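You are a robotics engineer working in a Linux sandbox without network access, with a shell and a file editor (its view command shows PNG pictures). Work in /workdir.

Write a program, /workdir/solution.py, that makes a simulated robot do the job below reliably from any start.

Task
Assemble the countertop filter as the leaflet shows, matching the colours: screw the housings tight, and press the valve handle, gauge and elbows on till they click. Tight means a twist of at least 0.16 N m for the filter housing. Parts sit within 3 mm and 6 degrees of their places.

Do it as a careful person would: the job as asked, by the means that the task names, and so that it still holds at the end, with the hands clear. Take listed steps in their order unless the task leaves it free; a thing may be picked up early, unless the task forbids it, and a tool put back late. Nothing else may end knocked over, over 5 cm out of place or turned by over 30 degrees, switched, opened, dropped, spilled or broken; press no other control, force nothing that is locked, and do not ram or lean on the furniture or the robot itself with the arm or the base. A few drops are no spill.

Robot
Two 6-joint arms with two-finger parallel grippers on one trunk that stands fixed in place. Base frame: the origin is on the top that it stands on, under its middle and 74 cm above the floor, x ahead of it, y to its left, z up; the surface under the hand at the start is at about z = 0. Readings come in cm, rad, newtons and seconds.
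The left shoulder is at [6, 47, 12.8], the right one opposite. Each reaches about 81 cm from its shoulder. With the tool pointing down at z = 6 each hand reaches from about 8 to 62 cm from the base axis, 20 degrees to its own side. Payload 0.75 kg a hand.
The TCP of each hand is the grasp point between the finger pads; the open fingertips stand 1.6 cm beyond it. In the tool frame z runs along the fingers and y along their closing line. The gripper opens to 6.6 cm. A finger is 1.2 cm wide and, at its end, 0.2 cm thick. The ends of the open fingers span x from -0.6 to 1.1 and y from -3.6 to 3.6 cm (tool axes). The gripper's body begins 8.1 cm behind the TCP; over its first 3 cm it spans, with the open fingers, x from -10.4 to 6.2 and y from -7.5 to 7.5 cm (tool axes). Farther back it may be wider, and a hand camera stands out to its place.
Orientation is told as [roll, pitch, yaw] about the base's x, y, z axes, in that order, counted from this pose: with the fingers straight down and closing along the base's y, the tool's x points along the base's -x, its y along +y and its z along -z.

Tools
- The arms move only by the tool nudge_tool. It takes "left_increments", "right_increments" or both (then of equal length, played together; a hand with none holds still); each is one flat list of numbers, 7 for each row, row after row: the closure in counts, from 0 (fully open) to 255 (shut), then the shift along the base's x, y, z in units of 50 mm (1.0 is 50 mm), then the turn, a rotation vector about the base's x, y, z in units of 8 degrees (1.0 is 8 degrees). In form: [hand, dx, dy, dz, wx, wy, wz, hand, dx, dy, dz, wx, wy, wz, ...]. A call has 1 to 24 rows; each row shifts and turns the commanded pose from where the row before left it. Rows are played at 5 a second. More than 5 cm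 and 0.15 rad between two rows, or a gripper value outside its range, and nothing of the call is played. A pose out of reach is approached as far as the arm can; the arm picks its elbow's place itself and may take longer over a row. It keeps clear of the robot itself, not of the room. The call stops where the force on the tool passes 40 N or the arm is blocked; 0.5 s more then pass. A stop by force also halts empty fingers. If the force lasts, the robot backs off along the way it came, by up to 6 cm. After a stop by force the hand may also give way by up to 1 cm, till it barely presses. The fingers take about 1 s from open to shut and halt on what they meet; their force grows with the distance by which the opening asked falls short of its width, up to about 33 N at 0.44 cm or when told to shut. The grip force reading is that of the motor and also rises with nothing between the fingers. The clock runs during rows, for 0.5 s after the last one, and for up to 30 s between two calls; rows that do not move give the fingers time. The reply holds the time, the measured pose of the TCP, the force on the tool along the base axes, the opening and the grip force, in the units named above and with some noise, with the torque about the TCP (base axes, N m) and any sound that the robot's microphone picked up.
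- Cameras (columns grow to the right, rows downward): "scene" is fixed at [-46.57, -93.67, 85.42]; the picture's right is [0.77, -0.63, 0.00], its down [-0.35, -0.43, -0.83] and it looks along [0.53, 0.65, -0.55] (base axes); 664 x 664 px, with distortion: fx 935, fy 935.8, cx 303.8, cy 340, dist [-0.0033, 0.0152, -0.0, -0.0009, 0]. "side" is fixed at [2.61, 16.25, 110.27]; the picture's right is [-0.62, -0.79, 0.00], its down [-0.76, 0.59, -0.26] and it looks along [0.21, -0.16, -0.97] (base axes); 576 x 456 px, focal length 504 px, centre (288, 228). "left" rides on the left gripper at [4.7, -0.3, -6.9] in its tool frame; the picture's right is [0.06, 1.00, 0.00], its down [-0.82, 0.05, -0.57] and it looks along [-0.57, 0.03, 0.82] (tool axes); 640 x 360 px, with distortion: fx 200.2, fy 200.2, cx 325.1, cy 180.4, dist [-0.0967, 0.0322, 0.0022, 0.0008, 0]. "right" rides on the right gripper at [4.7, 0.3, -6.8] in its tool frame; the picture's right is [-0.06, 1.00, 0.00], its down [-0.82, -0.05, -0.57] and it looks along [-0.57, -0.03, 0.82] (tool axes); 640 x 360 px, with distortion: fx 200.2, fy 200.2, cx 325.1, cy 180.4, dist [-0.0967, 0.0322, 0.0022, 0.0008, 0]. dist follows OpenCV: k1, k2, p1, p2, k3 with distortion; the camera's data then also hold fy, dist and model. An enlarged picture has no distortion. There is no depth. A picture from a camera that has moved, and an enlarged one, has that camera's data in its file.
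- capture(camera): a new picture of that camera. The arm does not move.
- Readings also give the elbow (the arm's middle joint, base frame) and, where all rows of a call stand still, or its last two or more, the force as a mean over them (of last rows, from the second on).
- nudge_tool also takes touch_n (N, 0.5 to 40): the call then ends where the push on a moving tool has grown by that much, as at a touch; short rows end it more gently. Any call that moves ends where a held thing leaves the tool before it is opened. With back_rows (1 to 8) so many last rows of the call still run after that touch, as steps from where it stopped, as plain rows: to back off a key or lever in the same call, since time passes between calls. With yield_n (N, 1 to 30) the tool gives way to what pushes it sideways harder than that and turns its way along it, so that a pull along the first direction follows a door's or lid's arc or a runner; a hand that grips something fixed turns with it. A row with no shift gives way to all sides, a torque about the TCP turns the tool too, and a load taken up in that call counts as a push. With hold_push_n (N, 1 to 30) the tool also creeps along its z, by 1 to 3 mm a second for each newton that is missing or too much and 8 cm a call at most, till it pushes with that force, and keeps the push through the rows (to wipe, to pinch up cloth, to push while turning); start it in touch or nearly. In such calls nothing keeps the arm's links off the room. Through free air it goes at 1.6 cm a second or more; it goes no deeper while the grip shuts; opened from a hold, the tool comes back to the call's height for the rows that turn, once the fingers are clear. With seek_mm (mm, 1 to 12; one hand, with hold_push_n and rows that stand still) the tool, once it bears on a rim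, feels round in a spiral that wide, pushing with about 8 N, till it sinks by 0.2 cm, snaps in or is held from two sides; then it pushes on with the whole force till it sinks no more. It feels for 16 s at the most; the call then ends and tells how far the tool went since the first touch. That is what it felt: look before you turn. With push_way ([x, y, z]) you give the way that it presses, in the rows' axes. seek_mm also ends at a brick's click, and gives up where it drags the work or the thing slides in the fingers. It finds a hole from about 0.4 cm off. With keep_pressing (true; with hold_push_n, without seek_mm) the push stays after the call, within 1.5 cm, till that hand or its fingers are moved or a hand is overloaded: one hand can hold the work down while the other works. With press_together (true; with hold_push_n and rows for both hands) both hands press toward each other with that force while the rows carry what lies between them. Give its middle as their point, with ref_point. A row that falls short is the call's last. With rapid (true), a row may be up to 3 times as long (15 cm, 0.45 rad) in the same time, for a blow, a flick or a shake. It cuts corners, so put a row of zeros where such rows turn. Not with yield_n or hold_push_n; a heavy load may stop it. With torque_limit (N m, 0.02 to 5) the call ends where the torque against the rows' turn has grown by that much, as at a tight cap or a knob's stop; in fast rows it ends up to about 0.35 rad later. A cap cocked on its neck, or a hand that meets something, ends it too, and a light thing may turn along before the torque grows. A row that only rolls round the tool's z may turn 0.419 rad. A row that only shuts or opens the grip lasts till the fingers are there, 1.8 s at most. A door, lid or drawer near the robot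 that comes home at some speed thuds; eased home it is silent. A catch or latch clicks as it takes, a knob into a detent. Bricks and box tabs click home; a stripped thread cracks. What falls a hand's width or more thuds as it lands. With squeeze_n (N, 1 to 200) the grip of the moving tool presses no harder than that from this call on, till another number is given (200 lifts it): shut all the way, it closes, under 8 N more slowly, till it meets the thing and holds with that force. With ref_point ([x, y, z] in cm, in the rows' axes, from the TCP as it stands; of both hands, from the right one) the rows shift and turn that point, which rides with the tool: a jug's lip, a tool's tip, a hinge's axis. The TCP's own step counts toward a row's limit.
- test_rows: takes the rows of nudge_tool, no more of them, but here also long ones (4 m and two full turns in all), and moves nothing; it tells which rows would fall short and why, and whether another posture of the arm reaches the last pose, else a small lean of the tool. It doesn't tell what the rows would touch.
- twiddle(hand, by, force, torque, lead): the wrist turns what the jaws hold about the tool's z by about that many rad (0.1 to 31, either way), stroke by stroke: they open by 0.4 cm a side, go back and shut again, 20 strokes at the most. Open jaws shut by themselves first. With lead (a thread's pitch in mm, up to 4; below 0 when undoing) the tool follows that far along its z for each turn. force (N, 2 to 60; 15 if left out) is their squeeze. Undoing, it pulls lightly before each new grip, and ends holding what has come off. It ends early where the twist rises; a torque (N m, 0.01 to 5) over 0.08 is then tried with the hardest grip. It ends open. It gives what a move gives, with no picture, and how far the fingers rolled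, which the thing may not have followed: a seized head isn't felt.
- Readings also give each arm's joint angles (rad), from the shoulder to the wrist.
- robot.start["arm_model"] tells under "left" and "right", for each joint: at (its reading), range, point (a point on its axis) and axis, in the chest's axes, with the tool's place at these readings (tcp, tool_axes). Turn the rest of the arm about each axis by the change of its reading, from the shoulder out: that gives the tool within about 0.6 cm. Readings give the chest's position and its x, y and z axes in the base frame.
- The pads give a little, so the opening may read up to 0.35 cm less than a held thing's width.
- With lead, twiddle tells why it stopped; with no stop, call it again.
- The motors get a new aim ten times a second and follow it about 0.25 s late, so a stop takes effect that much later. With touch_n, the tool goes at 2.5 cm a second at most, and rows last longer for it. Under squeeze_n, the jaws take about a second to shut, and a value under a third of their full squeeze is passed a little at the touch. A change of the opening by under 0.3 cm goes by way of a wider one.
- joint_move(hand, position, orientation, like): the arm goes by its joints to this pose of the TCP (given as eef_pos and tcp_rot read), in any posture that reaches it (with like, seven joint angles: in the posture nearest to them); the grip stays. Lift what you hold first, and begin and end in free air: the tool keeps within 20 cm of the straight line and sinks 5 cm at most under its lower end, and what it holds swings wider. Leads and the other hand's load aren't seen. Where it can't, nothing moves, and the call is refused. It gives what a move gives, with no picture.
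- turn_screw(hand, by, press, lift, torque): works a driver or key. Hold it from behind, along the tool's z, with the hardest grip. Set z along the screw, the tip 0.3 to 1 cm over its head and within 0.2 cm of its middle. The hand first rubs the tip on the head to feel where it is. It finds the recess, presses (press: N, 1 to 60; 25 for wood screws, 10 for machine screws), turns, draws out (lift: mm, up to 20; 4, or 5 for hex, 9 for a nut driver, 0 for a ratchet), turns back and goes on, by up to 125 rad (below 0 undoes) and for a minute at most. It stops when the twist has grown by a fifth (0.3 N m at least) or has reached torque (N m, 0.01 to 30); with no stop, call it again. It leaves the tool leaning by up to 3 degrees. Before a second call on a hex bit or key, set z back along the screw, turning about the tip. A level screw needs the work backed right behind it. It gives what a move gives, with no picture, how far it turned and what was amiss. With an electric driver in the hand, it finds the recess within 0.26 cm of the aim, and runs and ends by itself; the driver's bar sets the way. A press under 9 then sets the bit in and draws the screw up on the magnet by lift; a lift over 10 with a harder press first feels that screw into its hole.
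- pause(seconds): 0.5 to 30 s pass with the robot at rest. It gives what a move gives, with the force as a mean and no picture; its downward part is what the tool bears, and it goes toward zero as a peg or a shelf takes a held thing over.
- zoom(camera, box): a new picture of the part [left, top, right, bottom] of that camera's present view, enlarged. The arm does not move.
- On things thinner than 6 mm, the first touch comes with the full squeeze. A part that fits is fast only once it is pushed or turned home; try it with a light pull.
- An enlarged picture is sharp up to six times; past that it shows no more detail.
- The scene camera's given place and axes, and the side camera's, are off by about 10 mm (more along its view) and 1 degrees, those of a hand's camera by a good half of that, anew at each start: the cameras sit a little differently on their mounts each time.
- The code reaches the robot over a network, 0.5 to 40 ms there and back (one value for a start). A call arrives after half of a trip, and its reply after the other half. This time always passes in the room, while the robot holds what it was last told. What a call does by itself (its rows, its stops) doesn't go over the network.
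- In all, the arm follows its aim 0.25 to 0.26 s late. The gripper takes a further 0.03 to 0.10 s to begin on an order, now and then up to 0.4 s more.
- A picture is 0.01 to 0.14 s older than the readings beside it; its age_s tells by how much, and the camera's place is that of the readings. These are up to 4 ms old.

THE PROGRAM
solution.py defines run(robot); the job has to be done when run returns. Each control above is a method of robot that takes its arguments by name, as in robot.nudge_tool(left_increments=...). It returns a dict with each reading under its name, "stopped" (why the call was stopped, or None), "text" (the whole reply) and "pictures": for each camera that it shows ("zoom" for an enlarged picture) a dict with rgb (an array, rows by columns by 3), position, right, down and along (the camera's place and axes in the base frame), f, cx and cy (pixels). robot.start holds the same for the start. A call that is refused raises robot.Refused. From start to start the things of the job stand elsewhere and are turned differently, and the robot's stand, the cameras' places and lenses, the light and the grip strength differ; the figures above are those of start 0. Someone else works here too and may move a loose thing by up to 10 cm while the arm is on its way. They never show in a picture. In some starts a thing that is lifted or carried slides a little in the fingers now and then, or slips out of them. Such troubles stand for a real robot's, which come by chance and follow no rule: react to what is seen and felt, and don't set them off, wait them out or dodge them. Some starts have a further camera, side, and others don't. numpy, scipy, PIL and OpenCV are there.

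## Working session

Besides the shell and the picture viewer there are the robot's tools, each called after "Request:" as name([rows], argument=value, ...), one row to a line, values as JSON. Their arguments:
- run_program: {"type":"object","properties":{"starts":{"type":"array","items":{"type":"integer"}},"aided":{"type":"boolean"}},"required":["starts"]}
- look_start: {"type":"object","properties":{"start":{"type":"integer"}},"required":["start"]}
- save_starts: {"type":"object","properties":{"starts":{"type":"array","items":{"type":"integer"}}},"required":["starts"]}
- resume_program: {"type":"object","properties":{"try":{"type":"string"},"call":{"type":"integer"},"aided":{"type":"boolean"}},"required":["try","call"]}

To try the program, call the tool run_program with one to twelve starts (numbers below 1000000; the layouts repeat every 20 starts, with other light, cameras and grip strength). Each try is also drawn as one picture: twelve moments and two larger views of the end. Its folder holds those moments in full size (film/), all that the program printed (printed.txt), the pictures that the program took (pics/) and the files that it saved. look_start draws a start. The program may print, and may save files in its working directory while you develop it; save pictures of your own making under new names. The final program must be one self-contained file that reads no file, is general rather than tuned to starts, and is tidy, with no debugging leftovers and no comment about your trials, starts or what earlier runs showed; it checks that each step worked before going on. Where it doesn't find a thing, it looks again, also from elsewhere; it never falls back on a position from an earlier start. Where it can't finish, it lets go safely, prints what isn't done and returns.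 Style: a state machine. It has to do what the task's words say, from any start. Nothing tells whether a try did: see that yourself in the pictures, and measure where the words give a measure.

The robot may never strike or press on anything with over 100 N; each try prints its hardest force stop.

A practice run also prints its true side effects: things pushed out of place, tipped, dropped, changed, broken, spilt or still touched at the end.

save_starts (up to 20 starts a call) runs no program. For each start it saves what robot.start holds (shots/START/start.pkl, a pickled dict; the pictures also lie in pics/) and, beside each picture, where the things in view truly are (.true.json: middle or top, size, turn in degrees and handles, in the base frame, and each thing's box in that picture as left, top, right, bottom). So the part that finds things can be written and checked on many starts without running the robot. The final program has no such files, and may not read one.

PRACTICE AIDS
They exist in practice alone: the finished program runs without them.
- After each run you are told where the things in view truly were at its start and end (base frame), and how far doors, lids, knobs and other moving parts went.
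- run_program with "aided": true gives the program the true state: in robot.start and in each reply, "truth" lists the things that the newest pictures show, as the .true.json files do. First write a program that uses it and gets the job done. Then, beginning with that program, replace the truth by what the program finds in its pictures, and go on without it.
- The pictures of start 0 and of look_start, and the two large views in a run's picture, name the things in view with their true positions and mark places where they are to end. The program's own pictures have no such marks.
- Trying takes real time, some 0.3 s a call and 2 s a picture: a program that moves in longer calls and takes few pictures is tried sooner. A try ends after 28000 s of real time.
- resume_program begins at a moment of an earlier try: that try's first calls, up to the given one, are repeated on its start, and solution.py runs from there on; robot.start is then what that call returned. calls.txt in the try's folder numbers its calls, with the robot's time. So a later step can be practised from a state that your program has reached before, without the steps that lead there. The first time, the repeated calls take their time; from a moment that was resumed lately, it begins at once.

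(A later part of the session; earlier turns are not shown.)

```bash
cd /workdir; cat src/60_room.py src/70_search.py
```

```text
# ---------------------------------------------------------------------------
# What stands where, and ways through it
# ---------------------------------------------------------------------------

TRUNK = [Solid(lathe([(5.3, 0), (5.3, 6), (3.5, 12)], count=17)),
         Solid(np.vstack([circle(3.5, 8, count=13), circle(3.5, 70, (-14, 0), count=13)]))]
ARM_BASE = [Solid(lathe([(10, 0), (10, 13), (7, 17)], count=17)), Solid(lathe([(11.5, 0), (11.5, 1.5)], count=17))]
HAND = Solid(hand_points(FULL_WIDTH))
LEAFLET_BODY = Solid(LEAFLET.points, WHITE)


class Room:
    def __init__(self, arms, jobs):
        self.arms, self.jobs = arms, jobs
        self.parts = [Part(job.kind) for job in jobs]
        self.foot = self.leaflet = None
        self.spots = []

    def put_foot(self, pose):
        self.foot = upright([*pose[:2, 3], PLATE_TOP], yaw_of(pose))

    def listen(self, arm):
        """Keep track of the catches: the one nearest to the hand snaps as it takes, and pops as it lets go."""
        while arm.sounds:
            heard, place = arm.sounds.pop(0)
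            jobs = [job for job in self.jobs if job.kind.snaps and ("pop" if job.fast else "snap") in heard]
            for job in sorted(jobs, key=lambda job: norm(apply(self.foot, [*job.place, 0]) - place))[:1]:
                job.fast = not job.fast

    def reopen_loosened(self):
        """A part whose catch has let go since its step was done counts as a loose part again."""
        for job in self.jobs:
            if job.done and job.kind.snaps and not job.fast:
                job.done = job.seated = False
                self.parts.append(Part(job.kind, self.foot @ job.seat(job.kind.home), lost=False))

    def fixtures(self):
        things = [(solid, np.eye(4)) for solid in TRUNK]
        things += [(solid, shift([*arm.linkage.shoulder[:2], 0])) for arm in self.arms for solid in ARM_BASE]
        return things + ([] if self.leaflet is None else [(LEAFLET_BODY, self.leaflet)])

    def frame(self):
        return [] if self.foot is None else [(solid, self.foot) for solid in (PLATE, *FOOT.solids)]

    def placed(self, without=None):
        """The kinds and poses of the parts that lie about or are on the foot."""
        return ([(part.kind, part.pose) for part in self.parts if part is not without and not part.lost]
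                + [(job.kind, self.foot @ job.seat(job.kind.home)) for job in self.jobs if job.done])

    def screens(self, without=None):
        return self.fixtures() + [(solid, pose) for kind, pose in self.placed(without) for solid in kind.screens]

    def obstacles(self, arm, part=None, at=None):
        """All that an arm's hand must keep off, but for a part and for what bears that part at a pose."""
        things = self.frame() + [(kind.hull, pose) for kind, pose in self.placed(part)]
        if at is not None and part.kind.bottom(at) > PLATE_TOP - 1:
            things = [(solid, pose) for solid, pose in things
                      if solid is not PLATE and norm((apply(pose, solid.middle) - at[:3, 3])[:2]) > 1.2]
        return Obstacles(things + self.fixtures() + [(HAND, parking(other)) for other in self.arms if other is not arm])


class Obstacles:
    def __init__(self, things):
        self.things = [(solid, inverse(pose)) for solid, pose in things]
        corners = [apply(pose, solid.points) for solid, pose in things]
        self.low, self.high = np.array([points.min(0) for points in corners]), np.array([points.max(0) for points in corners])

    def clearance(self, points, enough=3.0):
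        low, high = points.min(0), points.max(0)
        gap = min(enough, ROOM_FRONT - high[0], ROOM_LEFT - high[1])
        for index in np.flatnonzero(((self.low < high + enough) & (self.high > low - enough)).all(1)):
            solid, to_solid = self.things[index]
            gap = min(gap, solid.gap(apply(to_solid, points)).min())
        return gap


def parking(arm):
    return arm.station(30, 5 * DEG, 27)


def lookouts(room, place):
    """Arms and poses from which to look for a thing: close together about a place, and farther apart away from it."""
    options, chosen = [], []
    for arm in room.arms:
        obstacles = room.obstacles(arm)
        for radius, heading in itertools.product(range(18, 52, 3), range(-40, 125, 6)):
            pose = arm.eased(arm.station(radius, heading * DEG, 19, (radius - 44) * 0.8 * DEG))
            if pose is not None and obstacles.clearance(apply(pose, HAND.points)) > 2.5:
                options.append((norm((apply(pose, Z * 19) - place)[:2]), arm, pose))
    for distance, arm, pose in sorted(options, key=lambda option: option[0]):
        if all(norm(apply(pose - other, Z * 19)) > min(7 + 0.4 * distance, 20) for _, other in chosen):
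            chosen.append((arm, pose))
    return chosen


def ascent(arm, pose, height, pivot):
    """The joints on the way straight up from a pose to a height, leaning where the reach asks for it."""
    rises = np.linspace(0, max(height - pose[2, 3], 0), 12)
    poses = [pose, *(arm.eased(shift(Z * rise) @ pose, pivot, 0.4 + 0.05 * rise) for rise in rises[1:])]
    return None if poses[-1] is None else [arm.joints_for(each) for each in poses if each is not None]


def lift(arm, height):
    way = ascent(arm, arm.pose, height, PAD)
    if way is None:
        raise Setback("the hand can't rise")
    arm.follow(way, 2.0)
    if arm.adrift:
        arm.reset(arm.pose_at(way[-1]))


def travel(arm, goal, obstacles, load=None, lowest=4.0):
    """Go up, across and down to a pose. `load` holds the points of a held part, in the tool's frame."""
    points = hand_points(FULL_WIDTH) if load is None else np.vstack([hand_points(round(arm.width, 1)), load])
    pivot = PAD if load is None else load[apply(goal, load)[:, 2].argmin()]
    hang = max(pose[2, 3] - apply(pose, points)[:, 2].min() for pose in (arm.pose, goal))
    best_gap, best = -np.inf, None
    for height in np.arange(lowest + hang, 38, 2.5):
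        up, down = ascent(arm, arm.pose, height, pivot), ascent(arm, goal, height, pivot)
        if up is None or down is None:
            continue
        across = np.linspace(up[-1], down[-1], 8 + int(30 * abs(up[-1] - down[-1]).max()))
        swept = [apply(arm.pose_at(joints), points) for joints in across]
        gap = min(min(obstacles.clearance(each), each[:, 2].min() - lowest + 3) for each in swept)
        if gap > best_gap + 0.1:
            best_gap, best = gap, np.array([*up, *across, *down[::-1]])
        if gap > 2.2:
            break
    if best_gap < 0.3:
        raise Blocked("there is no clear way")
    arm.trim = np.zeros(6)
    arm.follow(best, 3.5)


# ---------------------------------------------------------------------------
# Finding things
# ---------------------------------------------------------------------------

TABLE_X, TABLE_Y = (0, 66), (-64, 60)


def grid(reach, step, heights=(0,)):
    steps = np.arange(-reach, reach + 1e-6, step)
    return box(steps, steps, heights)


def table_points(step):
    return np.stack(np.meshgrid(np.arange(*TABLE_X, step), np.arange(*TABLE_Y, step), [0.0], indexing="ij"), -1).reshape(-1, 3)


def find_mount(arm, views):
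    """How the camera sits on the hand, from the fingertips in its pictures."""
    shape, fits = finger_shape(views[0].width), []
    for view in views:
        guess = sweep(view.picture, shape, arm.given_mount, grid(1.8, 0.2, np.arange(-2.4, 2.5, 0.3)), 0.12).pose
        fits.append(fit_shape(view.picture, shape, guess, guess, reach=0.3, slack=(0.008, 0.008, 0.008, 1, 1, 1)))
    fits = [fit for fit in fits if fit.share > 0.6]
    if not fits:
        raise Setback(f"the {arm.side} camera doesn't show its fingers")
    return min(fits, key=lambda fit: sum(norm((fit.pose - other.pose)[:3, 3]) for other in fits)).pose


def blobs(view, paint, height):
    """Where the patches of a paint lie, if they are at a given height."""
    _, _, stats, middles = cv2.connectedComponentsWithStats(np.uint8(paint.covers(view.picture.logs, strict=True)))
    largest = [index for index in 1 + np.argsort(-stats[1:, cv2.CC_STAT_AREA])[:12] if stats[index, cv2.CC_STAT_AREA] > 12]
    if not largest:
        return []
    camera = view.camera
    rays = view.picture.rays(middles[largest]) @ camera[:3, :3].T
    return [camera[:3, 3] + ray * (height - camera[2, 3]) / ray[2] for ray in rays if ray[2] < -0.3]


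def find_foot(views, last, things):
    """Try where it was last seen, and each pair of coloured patches that are as far apart as two of its marks."""
    marks = {RED: STUBS["red"], BLUE: STUBS["blue"], YELLOW: STUBS["valve"], ORANGE: SOCKETS["ceramic"]}
    fits = [track_foot(view, last, things) for view in views if last is not None]
    for view in views:
        found, rough = {paint: blobs(view, paint, PLATE_TOP + 0.4) for paint in marks}, []
        for one, other in itertools.combinations(marks, 2):
            span = complex(*marks[other]) - complex(*marks[one])
            for here, there in itertools.product(found[one], found[other]):
                ratio = complex(*(there - here)[:2]) / span
                if abs(abs(ratio) - 1) < 0.12:
                    middle = np.r_[np.add(marks[one], marks[other]) / 2, 0.4]
                    guess = upright((here + there) / 2, np.angle(ratio)) @ shift(-middle)
                    rough.append(view.sweep(FOOT, guess, grid(0.4, 0.4), 0.4))
        if rough:
            fits.append(view.fit(FOOT, best_of(rough).pose, reach=1.0))
    fit = best_of(fits)
    if fit.share < 0.4 or fit.shown < 100:
        raise Setback("the foot doesn't show")
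    return fit.pose


def track_foot(view, guess, things=(), slack=(0.1, 0.1, 0.1, 2, 2, 2)):
    """Fit the foot to a view, from a guess that may be a few cm off."""
    fits = [view.fit(FOOT, guess, things, slack=slack)]
    if fits[0].share < 0.7:
        rough = best_of(view.sweep(FOOT, guess @ turn(Z * yaw * DEG), grid(3.6, 0.3), 0.3, things) for yaw in (0, -4, 4))
        for start in (guess, rough.pose):
            fits.append(view.fit(FOOT, view.fit(FOOT, start, things, reach=1.4, slack=slack).pose, things, start, slack=slack))
    return best_of(fits)


def calibrate(arms, sightings):
    """Set the arms' errors so that all their sightings of the foot agree on one level pose, and return that."""
    floor = np.diag(np.square([0.003] * 3 + [0.08] * 3))
    notes = [(view, inverse(view.arm.pose_at(view.joints)) @ fit.pose, np.linalg.inv(np.linalg.cholesky(fit.covariance + floor)))
             for view, fit in sightings]

    def unpack(values):
        return upright([*values[:2], PLATE_TOP], values[2]), dict(zip(arms, values[3:].reshape(len(arms), -1)))

    def misfits(values):
        foot, errors = unpack(values)
        gaps = [inverse(view.arm.pose_at(view.joints, errors[view.arm]) @ seen) @ foot for view, seen, _ in notes]
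        return np.concatenate([weights @ np.r_[rotation_vector(gap), gap[:3, 3]] for gap, (_, _, weights) in zip(gaps, notes)]
                              + [each / ERROR_SPREAD for each in errors.values()])

    guess = best_of(fit for _, fit in sightings).pose
    start = np.concatenate([guess[:2, 3], [yaw_of(guess)], *(arm.errors for arm in arms)])
    foot, errors = unpack(least_squares(misfits, start, loss="soft_l1", f_scale=2, x_scale="jac", max_nfev=40).x)
    for arm in arms:
        arm.errors = errors[arm]
    return foot


def find_cast(sightings):
    """How the colour of the foot's plate differs in some views from the one that the paints are meant for."""
    spots, logs = box(np.arange(-14, 15), (-6, -2.6, -1, 6.3), [0]), []
    for view, fit in sightings:
        points = apply(fit.pose, spots)
        logs += list(view.values(view.picture.logs, points[view.shows(points)]))
    return np.median([each - each[1] for each in logs], 0) - [0.02, 0, -0.07]


def find_leaflet(views):
    middle = np.array([52.0, -8.0, 0.0])
    rough = best_of(view.sweep(LEAFLET, upright(middle + place, yaw * DEG), grid(5, 0.7), 0.6)
                    for view in views for place in box((-4, 4), (-9, 0, 9), [0]) for yaw in (-4, 0, 4))
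    fit = best_of(view.fit(LEAFLET, rough.pose, reach=1.5, slack=(0.005, 0.005, 0.1, 2, 2, 0.2)) for view in views)
    if fit.share < 0.3:
        raise Setback("the leaflet doesn't show")
    return fit.pose


def attitudes(kind, tumbled, step):
    """The ways in which a part can be turned as it rests: upright, or tumbled."""
    if tumbled:
        return [turn(Z * yaw) @ turn(tumble) for tumble in kind.tumbles for yaw in np.arange(0, 2 * np.pi, step)]
    return [turn(Z * yaw) for yaw in np.arange(0, kind.period or step, step)]


def resting_slack(pose, shifts):
    """The slack of a resting part: it turns freely about the vertical, and tips but little."""
    vertical = abs(pose[2, :3]) > 0.7
    return np.r_[np.where(vertical, 0.3, 0.03 if stands(pose) else 0.006), np.where(vertical, 0.35, shifts)]


def distinct(kind, fits, count, apart=0.8):
    """The best fits that don't overlap."""
    chosen = []
    while fits and len(chosen) < count:
        chosen.append(best_of(fits))
        taken = apply(chosen[-1].pose, kind.hull.middle)
        fits = [fit for fit in fits
                if fit is not chosen[-1] and norm(apply(fit.pose, kind.hull.middle) - taken) >= apart * kind.hull.radius]
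    return chosen


def propose(view, kind, tumbled, places, things, apart=0.4):
    """A few poses at which a view may show a part that rests on one of some closely spaced places."""
    places, rough = places[view.overlooks(places)], []
    masks = {paint: cv2.dilate(np.uint8(paint.covers(view.picture.logs, strict=True)), np.ones((3, 3))) > 0 for paint in kind.marks}
    for attitude in attitudes(kind, tumbled, (15 if kind.hull.radius > 4 else 60 if kind.sketch and not tumbled else 30) * DEG):
        rest, shown = kind.resting(attitude), np.zeros(len(places), bool)
        for paint, mark in list(kind.marks.items())[:None if tumbled else 1]:
            points = places + apply(rest, mark)
            painted = view.values(masks[paint], points)
            shown[painted] |= view.shows(points[painted], things)
        marked = places[shown]
        tiles = (marked // 10) @ [100, 1, 0]
        for tile in np.unique(tiles):
            middle = marked[tiles == tile].mean(0)
            rough.append(view.sweep(kind.from_afar(rest), shift(middle) @ rest, marked[tiles == tile] - middle, 0.2, things))
    return distinct(kind, [fit for fit in rough if fit.share > 0.3], 4, apart)


def pooled(pose, fits):
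    """One verdict on a pose from its fits in several views; a view in which it may be hidden counts less."""
    weights = [0.1 + fit.share for fit in fits]
    return Fit(pose, np.dot(weights, [fit.shown for fit in fits]), np.dot(weights, [fit.expected for fit in fits]))


def find_parts(views, kind, tumbled, places, things, count):
    """Where the views show parts of a kind, the surest first."""
    for solid, pose in things:
        places = places[solid.gap(apply(inverse(pose), places + Z)) > 0.5]
    rough, fine = [], []
    for proposal in (fit.pose for view in views for fit in propose(view, kind, tumbled, places, things)):
        rough.append(pooled(proposal, [view.sweep(kind.from_afar(proposal), proposal, grid(0.4, 0.2), 0.2, things)
                                       for view in views if view.overlooks(proposal[:3, 3])]))
    for proposal in (fit.pose for fit in distinct(kind, rough, count + 2, 0.4)):
        shape, near = kind.from_afar(proposal), [view for view in views if view.overlooks(proposal[:3, 3])]
        pose = best_of(view.fit(shape, proposal, things, reach=0.4, slack=resting_slack(proposal, 0.6)) for view in near).pose
        fine.append(pooled(pose, [view.fit(shape, pose, things, reach=0.3, slack=[0.02] * 3 + [0.25] * 3) for view in near]))
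    return distinct(kind, fine, count)


def refit(view, kind, guess, things, slack):
    """Fit a part close by. While its borders don't show clearly, try again from guesses scattered about the best."""
    best, random = view.fit(kind.shape, guess, things, reach=0.25, slack=slack), np.random.default_rng(0)
    if kind is GAUGE:
        rolled = best_of(view.sweep(kind.shape, best.pose @ spin, grid(0, 1), 0.12, things) for spin in attitudes(kind, False, 15 * DEG))
        rolled = view.fit(kind.shape, rolled.pose, things, reach=0.25, slack=[0.006, 0.006, 0.1, 0.1, 0.1, 0.1])
        if rolled.share > best.share + 0.08:
            best, guess = rolled, rolled.pose
    for _ in range(12):
        if best.share > kind.clear_share:
            break
        change = turn_about(kind.pinches[0].point, random.normal(0, 0.04, 3)) @ shift(random.normal(0, 0.25, 3))
        best = best_of([best, view.fit(kind.shape, best.pose @ change, things, guess, reach=0.35, slack=slack)])
    return best


def locate(view, kind, guess, things, reach, turned=False):
    """Fit a resting part that is within `reach` of a guess, and maybe turned any way."""
    guess, half = (level(guess), turned * kind.period / 2) if stands(guess) else (guess, 0)
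    rough = [view.sweep(kind.shape, guess @ turn(Z * yaw), grid(reach, 0.15, (-0.5, 0, 0.5)), 0.12, things)
             for yaw in np.arange(-half, half + 1e-6, 15 * DEG)]
    rough = sorted(rough, key=lambda fit: -fit.merit)[:3]
    return best_of(refit(view, kind, fit.pose, things, resting_slack(fit.pose, 2.0)) for fit in rough)


def track_held(view, kind, guess, things):
    """Fit a held part. It counts as having slid or swung between the pads only where that fits plainly better."""
    slack, tool = [0.05] * 3 + [0.3] * 3, view.arm.pose_at(view.joints)
    still, fit = view.fit(kind.shape, guess, things, reach=0, slack=[1e-4] * 6), refit(view, kind, guess, things, slack)
    if fit.share < still.share + 0.06:
        fit = still
    if fit.share > 0.7 * kind.clear_share:
        return fit
    slides = grid(1.8, 0.15) @ tool[:3, [0, 2, 1]].T
    rough = best_of(view.sweep(kind.shape, turn_about(apply(tool, PAD), tool[:3, 1] * angle * DEG) @ guess, slides, 0.12, things)
                    for angle in range(-48, 49, 6))
    moved = refit(view, kind, rough.pose, things, slack)
    return moved if moved.share > kind.clear_share else fit


def identify(arm, kind, guess, things):
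    """Take a close look at a place where a part may rest in any way. A part that is partly hidden counts less."""
    middle = apply(guess, kind.hull.middle)
    view = arm.look(middle + box(*[(-kind.hull.radius - 1, kind.hull.radius + 1)] * 2, (-2, 2)))
    places = grid(2.1, 0.3) + [*middle[:2], kind.bottom(guess)]
    fits = [fit for tumbled in (False, True) for fit in propose(view, kind, tumbled, places, things, 0)]
    fits = [view.fit(kind.from_afar(fit.pose), fit.pose, things, slack=resting_slack(fit.pose, 0.6)) for fit in fits]
    fit = best_of(refit(view, kind, fit.pose, things, resting_slack(fit.pose, 1.0)) for fit in fits)
    return replace(fit, shown=fit.shown * min(view.shows(apply(fit.pose, kind.shape.points), things).mean() / 0.85, 1))


def spot_part(arm, kind, places, things):
    """Look about for a part, and closely at the likeliest places."""
    view, best = arm.look(), Fit(np.eye(4))
    rough = [fit for tumbled in (False, True) for fit in find_parts([view], kind, tumbled, places, things, 2)]
    for fit in distinct(kind, rough, 3, 0.9):
        if fit.share > 0.25 and best.share < kind.clear_share:
            best = best_of([best, identify(arm, kind, fit.pose, things)])
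    return best if best.shown > 40 else Fit(best.pose)


def find_spots(views, things):
    """Places on the table about which the views show no edge, nor the teal tray with its pegs."""
    def near(flags):
        disc = cv2.getStructuringElement(cv2.MORPH_ELLIPSE, (17, 17))
        return cv2.filter2D(np.float32(flags).reshape(rows, -1), -1, disc).ravel()

    points = table_points(0.4)
    rows, votes = len(np.unique(points[:, 0])), np.zeros(len(points))
    for view in views:
        edges = norm(cv2.morphologyEx(view.picture.logs, cv2.MORPH_GRADIENT, np.ones((3, 3)))) > 0.25
        edges |= TEAL.covers(view.picture.logs, strict=True)
        plain = view.overlooks(points)
        plain[plain] = view.shows(points[plain], things)
        votes += (near(~plain) < 0.5) * np.where(near(view.values(edges, points)) < 2.5, 1, -1.5)
    return points[(votes > 0) & (np.rint(points / 0.4) % 5 == 0).all(1)]
```

```bash
cd /workdir; cat src/80_plan.py
```

```text
# ---------------------------------------------------------------------------
# Choosing arms and grips
# ---------------------------------------------------------------------------

LEANS = np.r_[0, np.outer([5, 10, 17, 24, 31, 38, 45, 52, 65, 78, 90, 102, 115, 128, 135, 142], [1, -1]).ravel()] * DEG
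YAW_STEP = 15 * DEG
RELAY_EFFORT, LYING_EFFORT = 3.5, 14.0


@dataclass(frozen=True, eq=False)
class Hold:
    """An arm's grip on a part, with the tool's pose in the part's frame."""
    arm: Arm
    pinch: Pinch
    tool: np.ndarray

    @property
    def lean(self):
        return np.pi - tilt_of(self.tool)

    @property
    def aslant(self):
        """Whether it serves only to bring the part to another spot on the table."""
        return self.lean > 36 * DEG


@dataclass
class Stop:
    """A part's pose with a hold on it, and how awkward that is."""
    effort: float
    hold: Hold
    pose: np.ndarray


@dataclass
class Leg:
    """One carry of a part, to its seat or to a spot from which it is taken anew."""
    effort: float
    start: Stop = None
    end: Stop = None
    to_seat: bool = False

    @property
    def hold(self):
        return self.start.hold


def easiest(options):
    return min(options, key=lambda option: option.effort, default=Leg(np.inf))


def list_holds(arms, kind):
    return [Hold(arm, pinch, tool_pose(pinch.point, yaw, lean))
            for arm, pinch, lean in itertools.product(arms, kind.pinches, LEANS)
            for yaw in np.arange(0, (kind.period or YAW_STEP) - 1e-6, YAW_STEP)
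            if pinch.line is None or abs(turn(Z * yaw)[:3, 1] @ pinch.line) > 0.999]


def hangs_well(tool):
    """Whether a tool points down more than sideways, and closes about level."""
    return abs(tool[2, 1]) < 0.2 and tool[2, 2] < -0.55


def effort_of(hold, pose, rise, obstacles):
    """How awkward it is to bring the hand down by `rise` to its hold on a part; infinite where it can't be done."""
    arm, tool = hold.arm, pose @ hold.tool
    raised = shift(Z * rise) @ tool
    if not (hangs_well(tool) and all(arm.reaches(each, 0.8, 1.6 * JOINT_MARGINS) for each in (raised, tool))):
        return np.inf
    hand = hand_points(hold.pinch.opening)
    points, floor = apply(tool, hand), PLATE_TOP * (pose[2, 3] > PLATE_TOP - 0.1)
    gap = min(obstacles.clearance(points), points[hand[:, 2] < -2, 2].min() - floor)
    if gap < 0.35:
        return np.inf
    spin, lean = abs(arm.joints_for(tool)[5]), np.pi - tilt_of(tool)
    return (hold.pinch.effort + (lean / (20 * DEG)) ** 2 + 10 * abs(tool[2, 1]) + max(2 - gap, 0) ** 2
            + 0.15 * max(4 - arm.linkage.stretch(raised), 0) ** 2 + 0.05 * spin + 3 * max(spin - 2.6, 0))


def blindness(room, part, hold, seat):
    """An effort for how little of the foot the hand's camera sees as the part nears its seat."""
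    arm, pose = hold.arm, shift(Z * 2.5) @ seat
    view = View(arm, arm.lens, arm.joints_for(pose @ hold.tool), hold.pinch.width)
    blockers = view.blockers(room.screens(part) + [(solid, pose) for solid in part.kind.screens])
    samples = border_samples(arm.lens, FOOT, inverse(view.camera) @ room.foot, blockers)
    return (220 / (1 + sum(border.weight * len(points) for border, points, _, _ in samples))) ** 2


def pick_risk(part, hold, pose):
    """An effort for a camera that is too low to judge a grip, and for a closing line on which the fingers have snagged."""
    tool = pose @ hold.tool
    return 25 * max(-tool[2, 0] - 0.5, 0) + 8 * sum(abs(tool[:3, 1] @ line) > 0.9 for line in part.snags)


def stops_at(kind, pose, rise, holds, obstacles, surcharge=None):
    """For each hold that will do at a pose, its easiest stop among the turns that leave the part the same."""
    def stop(hold, like):
        effort = effort_of(hold, like, rise, obstacles[hold.arm])
        return Stop(effort + surcharge(hold, like) if surcharge and effort < np.inf else effort, hold, like)

    likes = [pose @ turn(Z * yaw) for yaw in np.arange(0, 2 * np.pi - 1e-6, kind.period or YAW_STEP)]
    stops = [easiest(stop(hold, like) for like in likes) for hold in holds]
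    return {each.hold: each for each in sorted(stops, key=lambda each: each.effort) if each.effort < np.inf}


def join(starts, ends, to_seat):
    return easiest(Leg(stop.effort + ends[hold].effort, stop, ends[hold], to_seat) for hold, stop in starts.items() if hold in ends)


def handiest_spots(room, part, arms, count=5):
    obstacles = room.obstacles(arms[0], part)

    def drawback(spot):
        spans = np.array([norm((spot - arm.linkage.shoulder)[:2]) for arm in arms])
        return (np.square(np.maximum(abs(spans - 38) - 8, 0)).sum() / 50 + 0.01 * norm(spot - part.pose[:3, 3])
                + 0.1 * (8 - gaps[tuple(spot)]) ** 2)

    gaps = {tuple(spot): obstacles.clearance(spot[None] + 2 * Z, 8.0) for spot in room.spots}
    chosen = []
    for spot in sorted(room.spots, key=drawback):
        if gaps[tuple(spot)] > 4.2 and len(chosen) < count and all(norm(spot - other) > 3.5 for other in chosen):
            chosen.append(spot)
    return chosen


def plan_seating(room, job, part, picks, holds):
    """The first leg of the easiest way to the seat, straight or by way of one spot."""
    kind, seat = job.kind, room.foot @ job.seat(job.kind.home)
    on_table = {arm: room.obstacles(arm, part) for arm in room.arms}
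    seats = stops_at(kind, seat, kind.gates[0].height - kind.home + 1.5, [hold for hold in holds if not hold.aslant],
                     {arm: room.obstacles(arm, part, seat) for arm in room.arms}, partial(blindness, room, part))
    best = join(picks, seats, True)
    for giver, taker in itertools.product(room.arms, repeat=2):
        first, second = ([hold for hold in stops if hold.arm is arm][:12] for stops, arm in ((picks, giver), (seats, taker)))
        for spot in handiest_spots(room, part, (giver, taker)) if first and second else ():
            for attitude in attitudes(kind, False, 2 * YAW_STEP):
                if best.effort > picks[first[0]].effort + seats[second[0]].effort + RELAY_EFFORT + 0.5:
                    pose = kind.resting(attitude, spot)
                    leg = join(picks, stops_at(kind, pose, 3.0, first, on_table), False)
                    rest = join(stops_at(kind, pose, 3.0, second, on_table), seats, True)
                    best = easiest([best, replace(leg, effort=leg.effort + rest.effort + RELAY_EFFORT)])
    return best


def plan_righting(room, part, picks, holds):
    """A leg that stands the part up on a spot, or else lays it on its side where it can be stood up."""
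    kind, best = part.kind, Leg(np.inf)
    on_table = {arm: room.obstacles(arm, part) for arm in room.arms}
    for arm in room.arms:
        first = [hold for hold in picks if hold.arm is arm]
        halfway = [hold for hold in holds if hold.arm is arm and abs(hold.lean - 45 * DEG) < DEG]
        sides = [turn(tumble) @ roll for tumble in kind.tumbles if norm(tumble) == np.pi / 2
                 for roll in (attitudes(kind, False, YAW_STEP) if kind is GAUGE else [np.eye(4)])]
        for spot, side in itertools.product(handiest_spots(room, part, [arm]), [np.eye(4), *sides]):
            fitting = [hold for hold in first if not kind.period or hangs_well(side @ hold.tool)]
            for yaw in np.arange(0, 2 * np.pi, 2 * YAW_STEP) if fitting else ():
                pose = kind.resting(turn(Z * yaw) @ side, spot)
                leg = join(picks, stops_at(kind, pose, 3.0, fitting, on_table), False)
                leg.effort += LYING_EFFORT * (not stands(side))
                if leg.effort < best.effort and not stands(side):
                    leg.effort += easiest(stops_at(kind, pose, 3.0, halfway, on_table, partial(pick_risk, Part(kind))).values()).effort
                best = easiest([best, leg])
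    return best


def plan_leg(room, job, part):
    """The next leg for a resting part."""
    holds = list_holds(room.arms, job.kind)
    obstacles = {arm: room.obstacles(arm, part, part.pose) for arm in room.arms}
    picks = stops_at(job.kind, part.pose, 3.0, holds, obstacles, partial(pick_risk, part))
    return plan_seating(room, job, part, picks, holds) if stands(part.pose) else plan_righting(room, part, picks, holds)


def replan_leg(room, job, part, hold, regrip):
    """A leg for a part that is in a hold already. At the worst it is laid on a spot just as it hangs."""
    picks, holds = {hold: Stop(0.0, hold, part.pose)}, list_holds(room.arms, job.kind)
    leg = plan_seating(room, job, part, picks, holds if regrip else [*holds, hold])
    if leg.effort == np.inf:
        leg = plan_righting(room, part, picks, holds)
    if leg.effort == np.inf:
        obstacles = {hold.arm: room.obstacles(hold.arm, part)}
        poses = [job.kind.resting(tool_pose((0, 0, 0), yaw) @ inverse(hold.tool), spot)
                 for spot in handiest_spots(room, part, [hold.arm]) for yaw in np.arange(0, 2 * np.pi, 3 * YAW_STEP)]
        leg = easiest(join(picks, stops_at(job.kind, pose, 3.0, picks, obstacles), False) for pose in poses)
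    return leg


@dataclass
class Stroke:
    """A hold on a housing, the yaw at which the hand takes it, and how far the hand can turn it from there."""
    effort: float
    hold: Hold
    start: float
    length: float


def plan_stroke(room, part, near):
    """The longest stroke, with little lean and, where it matters little, by the arm that is `near`."""
    strokes, yaws = [], np.arange(0, 4 * np.pi, YAW_STEP)
    for hold in list_holds(room.arms, HOUSING):
        if hold.lean > 25 * DEG:
            continue
        obstacles = room.obstacles(hold.arm, part, part.pose)
        free = [effort_of(hold, upright(part.pose[:3, 3], yaw), 1.5, obstacles) < 5 for yaw in yaws]
        for is_free, run in itertools.groupby(zip(free, yaws), key=lambda pair: pair[0]):
            run = [yaw for _, yaw in run]
            length = run[-1] - run[0]
            if is_free and len(run) > 2:
                strokes.append(Stroke(THREAD_TURN / length + hold.lean / (3 * DEG) + (hold.arm is not near), hold, run[-1], length))
    if not strokes:
        raise Setback("no hand can turn the housing")
    return easiest(strokes)
```

```bash
cd /workdir; sed -n 1,270p src/90_machine.py
```

```text
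# ---------------------------------------------------------------------------
# The state machine
# ---------------------------------------------------------------------------

STATIONS = [(26, 15, 28, -15), (41, 10, 28, 0), (41, 45, 28, 0), (41, 76, 28, 0), (26, 62, 28, -15)]
MOST_SETBACKS, MOST_ATTEMPTS = 10, 40
SCREW_PUSH = 4


class State(Enum):
    SURVEY = auto()
    CHOOSE = auto()
    SEARCH = auto()
    PLAN = auto()
    APPROACH = auto()
    GRASP = auto()
    LIFT = auto()
    SET_DOWN = auto()
    AIM = auto()
    ENTER = auto()
    INSERT = auto()
    PRESS = auto()
    RELEASE = auto()
    STRADDLE = auto()
    SCREW = auto()
    REVISIT = auto()
    CHECK = auto()
    RECOVER = auto()
    REROUTE = auto()
    FINISH = auto()
    END = auto()


class Assembly:
    """Each state is the method of its name, and returns the next state. A setback leads to RECOVER."""

    def __init__(self, robot):
        self.troubles = (Setback, robot.Refused)
        self.room = Room([Arm(robot, side) for side in ("left", "right")], list_jobs())
        self.arm, self.job, self.part = self.room.arms[0], self.room.jobs[0], self.room.parts[0]
        self.leg = self.stroke = None
        self.held = None  # the part's pose in the tool's frame
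        self.foot = None  # the foot's pose as the working hand saw it last
        self.illusion = np.zeros(3)  # how far the held part seems to be from where it is
        self.surveyed = False

    def run(self):
        state = State.SURVEY
        while state is not State.END:
            try:
                state = getattr(self, state.name.lower())()
            except self.troubles as setback:
                print(f"{self.job.name}, {state.name.lower()}: {setback}")
                self.job.setbacks += 1
                state = State.RECOVER if self.job.setbacks < MOST_SETBACKS + 3 else State.FINISH

    # Moves that the states share

    def use(self, arm):
        if arm is not self.arm:
            self.go(parking(self.arm))
        self.arm = arm

    def reachable(self, tool, pivot=PAD):
        tool = self.arm.eased(tool, pivot, 0.3)
        if tool is None:
            raise Blocked("the place is out of reach")
        return tool

    def go(self, tool, lowest=4.0):
        self.arm.set_opening(FULL_WIDTH)
        travel(self.arm, self.reachable(tool), self.room.obstacles(self.arm), lowest=lowest)

    def steer_hand(self, tool):
        self.arm.steer(self.reachable(tool), PAD)

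    def close_in(self, goal, play):
        """Steer by sight to a pose that hangs on the part's, unless the hand meets something, and return the miss."""
        first = self.part.pose
        for trust in (1, 0.55, 0.4, 0.4):
            self.steer_hand(goal())
            known = self.part.pose
            self.see_part(0.6)
            pushed = norm(apply(self.part.pose - first, self.leg.hold.pinch.point)[:2]) > 0.9
            self.part.pose = blend(known, self.part.pose, 1 if pushed else trust)
            miss = norm((apply(goal(), PAD) - apply(self.arm.pose, PAD)) * [1, 1, 0.6])
            if miss < play or pushed or self.arm.force[2] > 16:
                break
        return miss

    def tool_for(self, pose):
        """The tool's pose that brings the held part to a pose."""
        if angle_of(self.held @ self.leg.hold.tool) > 12 * DEG:
            raise Setback("the part has turned in the fingers")
        return self.reachable(pose @ inverse(self.held), self.held[:3, 3])

    def carry(self, pose):
        load = apply(self.held, self.job.kind.shape.points[::3])
        travel(self.arm, self.tool_for(pose), self.room.obstacles(self.arm, self.part), load)

    def steer_part(self, pose, push=0.0):
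        self.arm.steer(self.tool_for(pose), self.held[:3, 3], push)

    def line_up(self, gate, first_gap):
        """Steer the held part by sight till it hangs just over a gate of its seat."""
        for gap in (first_gap, 0.5, 0.4, 0.35, 0.3, 0.3, 0.3):
            self.steer_part(self.seat(gate.height + gap))
            offset = self.sight()
            skew = bool(self.job.kind.period) * abs(yaw_of(inverse(self.seat(0)) @ self.part.pose))
            if norm(offset[:2]) + 0.1 * (offset[2] - gate.height - 0.5) < gate.play and skew < 2 * DEG:
                break
        if norm(offset[:2]) > gate.play + 0.25 or skew > 4 * DEG:
            raise Setback("the part doesn't line up with its seat")

    def let_go(self):
        self.arm.grip(FULL_WIDTH if self.leg is None else max(self.leg.hold.pinch.opening, self.arm.width))
        self.held = None
        lift(self.arm, self.job.kind.top(self.part.pose) + 4.5)

    def tour(self, arm, stations):
        self.use(arm)
        views = []
        for radius, heading, height, lean in stations:
            with suppress(Blocked):
                self.go(arm.station(radius, heading * DEG, height, lean * DEG), lowest=18)
                views.append(arm.look())
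        return views

    # Poses that the states share

    def on_part(self):
        """The tool's pose for the grip. The fingertips keep off the surface, and farther after each snag."""
        kind, pose, tool = self.job.kind, self.part.pose, self.part.pose @ self.leg.hold.tool
        floor = min(kind.bottom(pose) + 0.35 + 0.5 * len(self.part.snags), kind.top(pose) - 0.4)
        return shift(Z * max(floor - apply(tool, finger_shape(0).points)[:, 2].min(), 0)) @ tool

    def over_part(self, gap):
        """The tool's pose with the fingertips a gap above the part."""
        tool = self.part.pose @ self.leg.hold.tool
        return shift(Z * (self.job.kind.top(self.part.pose) + gap + 0.4 - apply(tool, PAD)[2])) @ tool

    def seat(self, height):
        """The part's pose over its seat, in the turn that the leg ends with."""
        spin = yaw_of(inverse(self.foot) @ self.leg.end.pose)
        return self.foot @ self.job.seat(height) @ turn(Z * (spin - wrap(spin, self.job.kind.period or YAW_STEP)))

    def on_housing(self, turned=0.0, rise=0.0):
        """The tool's pose on the housing, so far along its stroke."""
        height = self.offset()[2] + rise - THREAD_LENGTH * turned / THREAD_TURN
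        return self.foot @ self.job.seat(height) @ turn(Z * (self.stroke.start - turned - yaw_of(self.foot))) @ self.stroke.hold.tool

    def offset(self):
        """Where the part's underside is, counted from the plate at its seat."""
        return (inverse(self.foot @ self.job.seat(0)) @ self.part.pose)[:3, 3]

    # Looks and feels that the states share

    def surroundings(self):
        return self.room.screens(self.part) + [(solid, self.foot) for solid in FOOT.solids]

    def see_part(self, reach, turned=False, strict=False):
        """Look at the part that rests under the hand."""
        kind = self.job.kind
        fit = locate(self.arm.look(), kind, self.part.pose, self.room.screens(self.part) + self.room.frame(), reach, turned)
        if fit.share < (1 if strict else 0.65) * kind.clear_share:
            raise Setback("the part isn't where it was")
        self.part.pose = fit.pose

    def see_held(self, view):
        """Learn how the part lies in the hand, and tell whether that showed. Held aslant, its outline is misleading."""
        kind = self.job.kind
        if not self.grips():
            raise Setback("the part isn't between the fingers")
        fit = track_held(view, kind, self.arm.pose @ self.held, self.surroundings())
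        shows = fit.share > 0.5 * kind.clear_share and not self.leg.hold.aslant
        if shows:
            self.held = inverse(self.arm.pose) @ fit.pose
        self.part.pose = self.arm.pose @ self.held
        return shows

    def see_foot(self, view):
        things = self.room.screens(self.part) + [(solid, self.part.pose) for solid in self.job.kind.screens]
        fit = track_foot(view, self.foot, things, (0.012, 0.012, 0.03, 0.6, 0.6, 0.4))
        if fit.share < 0.4 or fit.shown < 40:
            raise Setback("the foot isn't where it was")
        self.foot = fit.pose
        self.room.put_foot(fit.pose)

    def sight(self):
        """Look at the held part and the foot, and return the part's offset."""
        view = self.arm.look()
        if not self.see_held(view):
            raise Setback("the part doesn't show in the hand")
        self.see_foot(view)
        self.foot = shift(self.illusion) @ self.foot
        return self.offset()

    def see_seated(self):
        """The pose of the part that the hand has let go of, counted from where it should sit."""
        job, kind, view = self.job, self.job.kind, self.arm.look()
        self.see_foot(view)
        fit = best_of(view.fit(kind.shape, self.seat(height), self.surroundings(), reach=0.2, slack=(0.02, 0.02, 0.1, 0.1, 0.1, 0.4))
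                      for height in np.linspace(kind.home, kind.gates[-1].height, 4))
        if fit.share < 0.6 * kind.clear_share:
            job.seated = job.fast or job.turned > 0
            raise Setback("the part doesn't show on its seat")
        self.part.pose = fit.pose
        return inverse(self.seat(kind.home)) @ fit.pose

    def grips(self):
        return self.arm.closure == 255 and -0.5 < self.arm.width - self.leg.hold.pinch.width < 0.16

    def clicked(self):
        self.room.listen(self.arm)
        return self.job.fast

    def take_stock(self, views):
        room = self.room
        loose = [part for part in room.parts if part is not self.part or not self.job.seated]
        for part in room.parts:
            part.lost = True
        for kind in PLAINEST_FIRST:
            parts = [part for part in loose if part.kind is kind]
            fits = parts and find_parts(views, kind, False, table_points(0.3) + Z * 0.2, room.screens() + room.frame(), len(parts))
            for part, fit in zip(parts, [fit for fit in fits if fit.share > 0.35]):
                part.pose, part.lost = fit.pose, fit.share < 0.58
        room.spots = find_spots(views, room.screens() + room.frame())

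    # The states

    def survey(self):
        """Look the table over, from other stations after each setback, and learn the arms' errors from the foot."""
        room, views = self.room, []
        for arm in room.arms:
            if arm.adrift:
                views.append(arm.look())
                arm.reset(shift(Z * 3) @ arm.pose)
                travel(arm, parking(arm), room.obstacles(arm), lowest=18)
        for arm in room.arms:
            views += self.tour(arm, np.add(STATIONS, np.sin(self.job.setbacks * np.arange(2, 6)) * [3, 8, 2, 4]))
            arm.mount = find_mount(arm, [view for view in views if view.arm is arm])
        guess = find_foot(views, room.foot, room.screens())
        room.put_foot(guess)
        sightings = [(view, track_foot(view, guess, room.screens())) for view in views]
        sightings = [(view, fit) for view, fit in sightings if fit.share > 0.55 and fit.shown > 80]
        if len({view.arm for view, _ in sightings}) < len(room.arms):
            raise Setback("the foot doesn't show to both hands")
        room.foot = self.foot = calibrate(room.arms, sightings)
        for arm in room.arms:
            cast = find_cast([(view, fit) for view, fit in sightings if view.arm is arm])
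            arm.cast = arm.cast + cast
            for view in (view for view in views if view.arm is arm):
                view.picture.remove_cast(cast)
        room.leaflet = find_leaflet(views)
        self.take_stock(views)
        self.surveyed = True
        return State.CHOOSE

    def choose(self):
        """The leaflet's next step; within a step the far seats go first, while nothing stands in front of them."""
        def order(job):
            place = (self.room.foot @ job.seat(0))[:3, 3]
            return job.step, not job.attempts, -min(norm(place - arm.linkage.shoulder) for arm in self.room.arms)

        self.room.listen(self.arm)
        if not self.job.seated or self.job.done:
            self.room.reopen_loosened()
        jobs = [job for job in self.room.jobs if not job.done]
```

```bash
cd /workdir; sed -n 271,520p src/90_machine.py
```

```text
        if not jobs or any(job.setbacks >= MOST_SETBACKS or job.attempts >= MOST_ATTEMPTS for job in jobs):
            return State.FINISH
        if not self.surveyed:
            return State.SURVEY
        self.job = min(jobs, key=order)
        self.job.attempts += 1
        if self.job.seated:
            return State.REVISIT
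        for self.part in self.room.parts:
            if self.part.lost and (self.part.kind is self.job.kind or not self.part.sought):
                return State.SEARCH
        return State.PLAN

    def search(self):
        """Look for the lost part on the table and on the plate, from one lookout after another, till it is plain enough."""
        room, part, kind = self.room, self.part, self.part.kind
        part.sought = True
        places = table_points(0.3) + Z * 0.2
        places[PLATE.gap(apply(inverse(room.foot), places + Z)) < 0, 2] = PLATE_TOP
        best, enough = Fit(part.pose), 0.85 * kind.clear_share
        for arm, pose in lookouts(room, part.pose[:3, 3]):
            self.use(arm)
            with suppress(Blocked):
                self.go(pose, lowest=15)
                best = max(best, spot_part(arm, kind, places, room.screens() + room.frame()), key=lambda fit: fit.share)
            if best.share > enough:
                part.pose, part.lost = best.pose, False
                return State.CHOOSE
            enough = max(enough - 0.02, 0.7 * kind.clear_share)
        raise Setback("the part doesn't show anywhere")

    def plan(self):
        parts = [part for part in self.room.parts if part.kind is self.job.kind and not part.lost]
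        leg, self.part = min(((plan_leg(self.room, self.job, part), part) for part in parts), key=lambda pair: pair[0].effort)
        if leg.effort == np.inf:
            raise Setback("no hand can bring the part to its seat")
        self.leg = replace(leg, end=leg.start) if self.job.seated else leg
        return State.APPROACH

    def approach(self):
        self.use(self.leg.hold.arm)
        self.part.pose = planned = self.leg.start.pose
        self.go(self.over_part(3.5))
        self.see_part(2.4, turned=not self.job.seated, strict=not self.job.setbacks)
        if angle_of(self.part.pose @ inverse(planned)) > 9 * DEG or norm((self.part.pose - planned)[:2, 3]) > 1.5:
            return State.CHOOSE
        return State.GRASP

    def grasp(self):
        arm, pinch = self.arm, self.leg.hold.pinch
        arm.set_opening(pinch.opening)
        self.close_in(partial(self.over_part, 0.7), 0.35)
        try:
            if self.close_in(self.on_part, 0.15) > 0.3:
                raise Setback("the fingers don't get round the part")
            self.held, self.illusion = inverse(arm.pose) @ self.part.pose, np.zeros(3)
            self.held = shift(-Y * apply(self.held, pinch.point)[1]) @ self.held
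            arm.grip(0)
            if not self.grips():
                raise Setback("the fingers didn't close on the part")
        except Setback:
            self.part.snags.append(arm.pose[:3, 1])
            raise
        return State.INSERT if self.job.seated and self.job.kind.snaps else State.LIFT

    def lift(self):
        self.job.seated = False
        lift(self.arm, self.arm.pose[2, 3] + 3.5)
        self.see_held(self.arm.look())
        self.part.snags.clear()
        return State.AIM if self.leg.to_seat else State.SET_DOWN

    def set_down(self):
        """Put the part on a free spot. Where there is doubt whether it stands as meant, it is looked for afresh."""
        kind, goal = self.job.kind, self.leg.end.pose
        self.carry(shift(Z * 3) @ goal)
        self.see_held(self.arm.look())
        self.steer_part(shift(Z) @ goal)
        self.steer_part(shift(-0.25 * Z) @ goal, push=2)
        self.part.pose = kind.resting(goal, apply(self.arm.pose @ self.held, kind.hull.middle) * [1, 1, 0])
        self.part.lost = stands(goal) and (self.job.setbacks > 0 or self.leg.hold.aslant)
        self.let_go()
        return State.CHOOSE

    def aim(self):
        """Bring the part over its seat, and down to each gate in turn till it is lined up."""
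        kind = self.job.kind
        self.foot = self.room.foot
        self.carry(self.seat(kind.gates[0].height + 3))
        self.sight()
        for gate in kind.gates:
            self.line_up(gate, 1.3)
        return State.ENTER if kind.snaps else State.INSERT

    def enter(self):
        """Let the part just onto its stub.

        Where it lands on the stub's rim, that shows how far off its seen distance is, and which way it drifts.
        """
        gate, allowance = self.job.kind.gates[-1], np.zeros(3)
        for push in (1, 1.5, 2, 2.5):
            self.steer_part(shift(allowance) @ self.seat(gate.height - 0.5), push)
            offset = self.sight()
            if offset[2] < gate.height - 0.2 and norm(offset[:2]) < 0.3:
                return State.INSERT
            if self.arm.force[2] > 6:
                ray = (self.part.pose - self.arm.camera)[:3, 3]
                self.illusion += ray / ray[2] * np.clip(offset[2] - gate.height + 0.1, 0, 0.3)
            allowance -= 0.6 * self.foot[:3, :2] @ offset[:2]
            self.line_up(gate, 0.5)
        raise Setback("the part doesn't go onto its stub")

    def insert(self):
        kind = self.job.kind
        rest = kind.home + THREAD_LENGTH * (kind is HOUSING)
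        for push in (1, 3, 5):
            self.steer_part(self.seat(rest - 0.1), push)
            offset = self.sight()
            if offset[2] < rest + 0.4 and norm(offset[:2]) < 0.35 or self.clicked():
                self.job.seated = True
                return State.PRESS if kind.snaps else State.RELEASE
        raise Setback("the part doesn't go down")

    def press(self):
        """Press harder and harder till the part clicks. A light push stays, or the grip would pry the catch open."""
        for push in (8, 15, 22, 29):
            self.arm.move(shift(-0.2 * Z) @ self.arm.pose, push)
            if self.clicked():
                self.arm.follow([self.arm.joints], 0.7, push=8)
                return State.RELEASE
        raise Setback("the part didn't click")

    def release(self):
        self.let_go()
        return State.CHECK

    def straddle(self):
        self.stroke = plan_stroke(self.room, self.part, self.arm)
        self.use(self.stroke.hold.arm)
        self.go(self.on_housing(rise=5.5))
        for rise in (3.2, 0.5):
            self.see_seated()
            self.steer_hand(self.on_housing(rise=rise))
        return State.SCREW

    def screw(self):
        """One stroke clockwise under a light push, and back with open fingers.

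        Near the thread's end it goes in steps that shrink as the twist grows. The twist that counts as tight
        is well above the one asked for, since the reading holds the wrist's own friction too.
        """
        arm, job = self.arm, self.job
        if job.turned > THREAD_TURN * (1.3 + 0.3 * job.setbacks):
            raise Setback("the housing doesn't get tight")
        self.see_seated()
        self.steer_hand(self.on_housing())
        arm.grip(0)
        if not self.grips():
            raise Setback("the fingers didn't close on the housing")
        grip, way, turned = inverse(self.on_housing()) @ arm.pose, [arm.joints], 0.0
        while turned < self.stroke.length - 0.01:
            step = max(THREAD_TURN - 1.3 - job.turned, np.interp(job.twist, (0.12, 0.34), (0.35, 0.02)))
            step = min(step, self.stroke.length - turned)
            piece = [arm.joints_for(self.on_housing(turned + each) @ grip) for each in np.linspace(0, step, 2 + int(10 * step))[1:]]
            way, turned, job.turned = way + piece, turned + step, job.turned + step
            arm.follow(piece, 2.0, SCREW_PUSH)
            job.twist = arm.twist
            job.fast = job.twist > np.interp(job.turned - THREAD_TURN, (0, 0.3), (0.42, 0.32))
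            if job.fast:
                return State.RELEASE
        arm.grip(FULL_WIDTH)
        arm.follow(way[::-1], 2.0)
        return State.SCREW

    def revisit(self):
        """Bring the hand back over the seated part, to another height each time."""
        self.use(self.leg.hold.arm)
        self.foot = self.room.foot
        self.part.pose, self.part.lost = self.seat(self.job.kind.home), False
        self.go(self.over_part(3.5 + self.job.attempts % 3))
        return State.CHECK

    def check(self):
        """A part that isn't home at a second look either is gripped again."""
        job, kind, miss = self.job, self.job.kind, self.see_seated()
        if kind is HOUSING and not job.fast:
            return State.STRADDLE
        skew = max(tilt_of(miss), bool(kind.period) * abs(yaw_of(miss)))
        if norm(miss[:2, 3]) < 0.3 and miss[2, 3] < 0.4 and skew < 5 * DEG and (self.clicked() or not kind.snaps):
            job.done = True
            self.room.parts.remove(self.part)
            return State.CHOOSE
        job.doubts += 1
        if job.doubts % 2:
            raise Setback("the part isn't home")
        return State.STRADDLE if kind is HOUSING else State.PLAN

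    def recover(self):
        """Get the hand into free air, and go on from what is known of the part. Every third time, survey anew."""
        job, part = self.job, self.part
        self.surveyed &= job.setbacks % 3 > 0
        if self.held is not None:
            part.pose = self.arm.pose @ self.held
            if not self.clicked() and self.grips():
                return State.REROUTE
            job.seated = self.leg.to_seat and norm(self.offset()[:2]) < 1
        self.let_go()
        part.lost = not job.seated
        return State.CHOOSE

    def reroute(self):
        """Plan anew for the part as it now lies in the hand; if that has failed before, it is set down first."""
        arm, job = self.arm, self.job
        job.seated = False
        lift(arm, arm.pose[2, 3] - job.kind.bottom(self.part.pose) + PLATE_TOP + job.kind.gates[0].height + 3)
        self.see_held(arm.look())
        hold = Hold(arm, self.leg.hold.pinch, inverse(self.held))
        leg = replan_leg(self.room, job, self.part, hold, regrip=job.setbacks % 3 != 1 or job.setbacks >= MOST_SETBACKS)
        if leg.effort == np.inf:
            raise Setback("the part can't be set down")
        self.leg = leg
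        return State.AIM if leg.to_seat else State.SET_DOWN

    def finish(self):
        """Lower what is still held till it touches, get the hand clear, and tell what isn't done."""
        arm, undone = self.arm, [job.name for job in self.room.jobs if not job.done]
        with suppress(*self.troubles):
            if self.held is not None:
                arm.move(shift(-Z * self.job.kind.bottom(arm.pose @ self.held)) @ arm.pose, touch_n=12)
        with suppress(*self.troubles):
            if undone:
                self.let_go()
            self.go(parking(arm))
        print("Not done: " + ", ".join(undone) if undone else "The filter is assembled.")
        return State.END


def run(robot):
    Assembly(robot).run()
```

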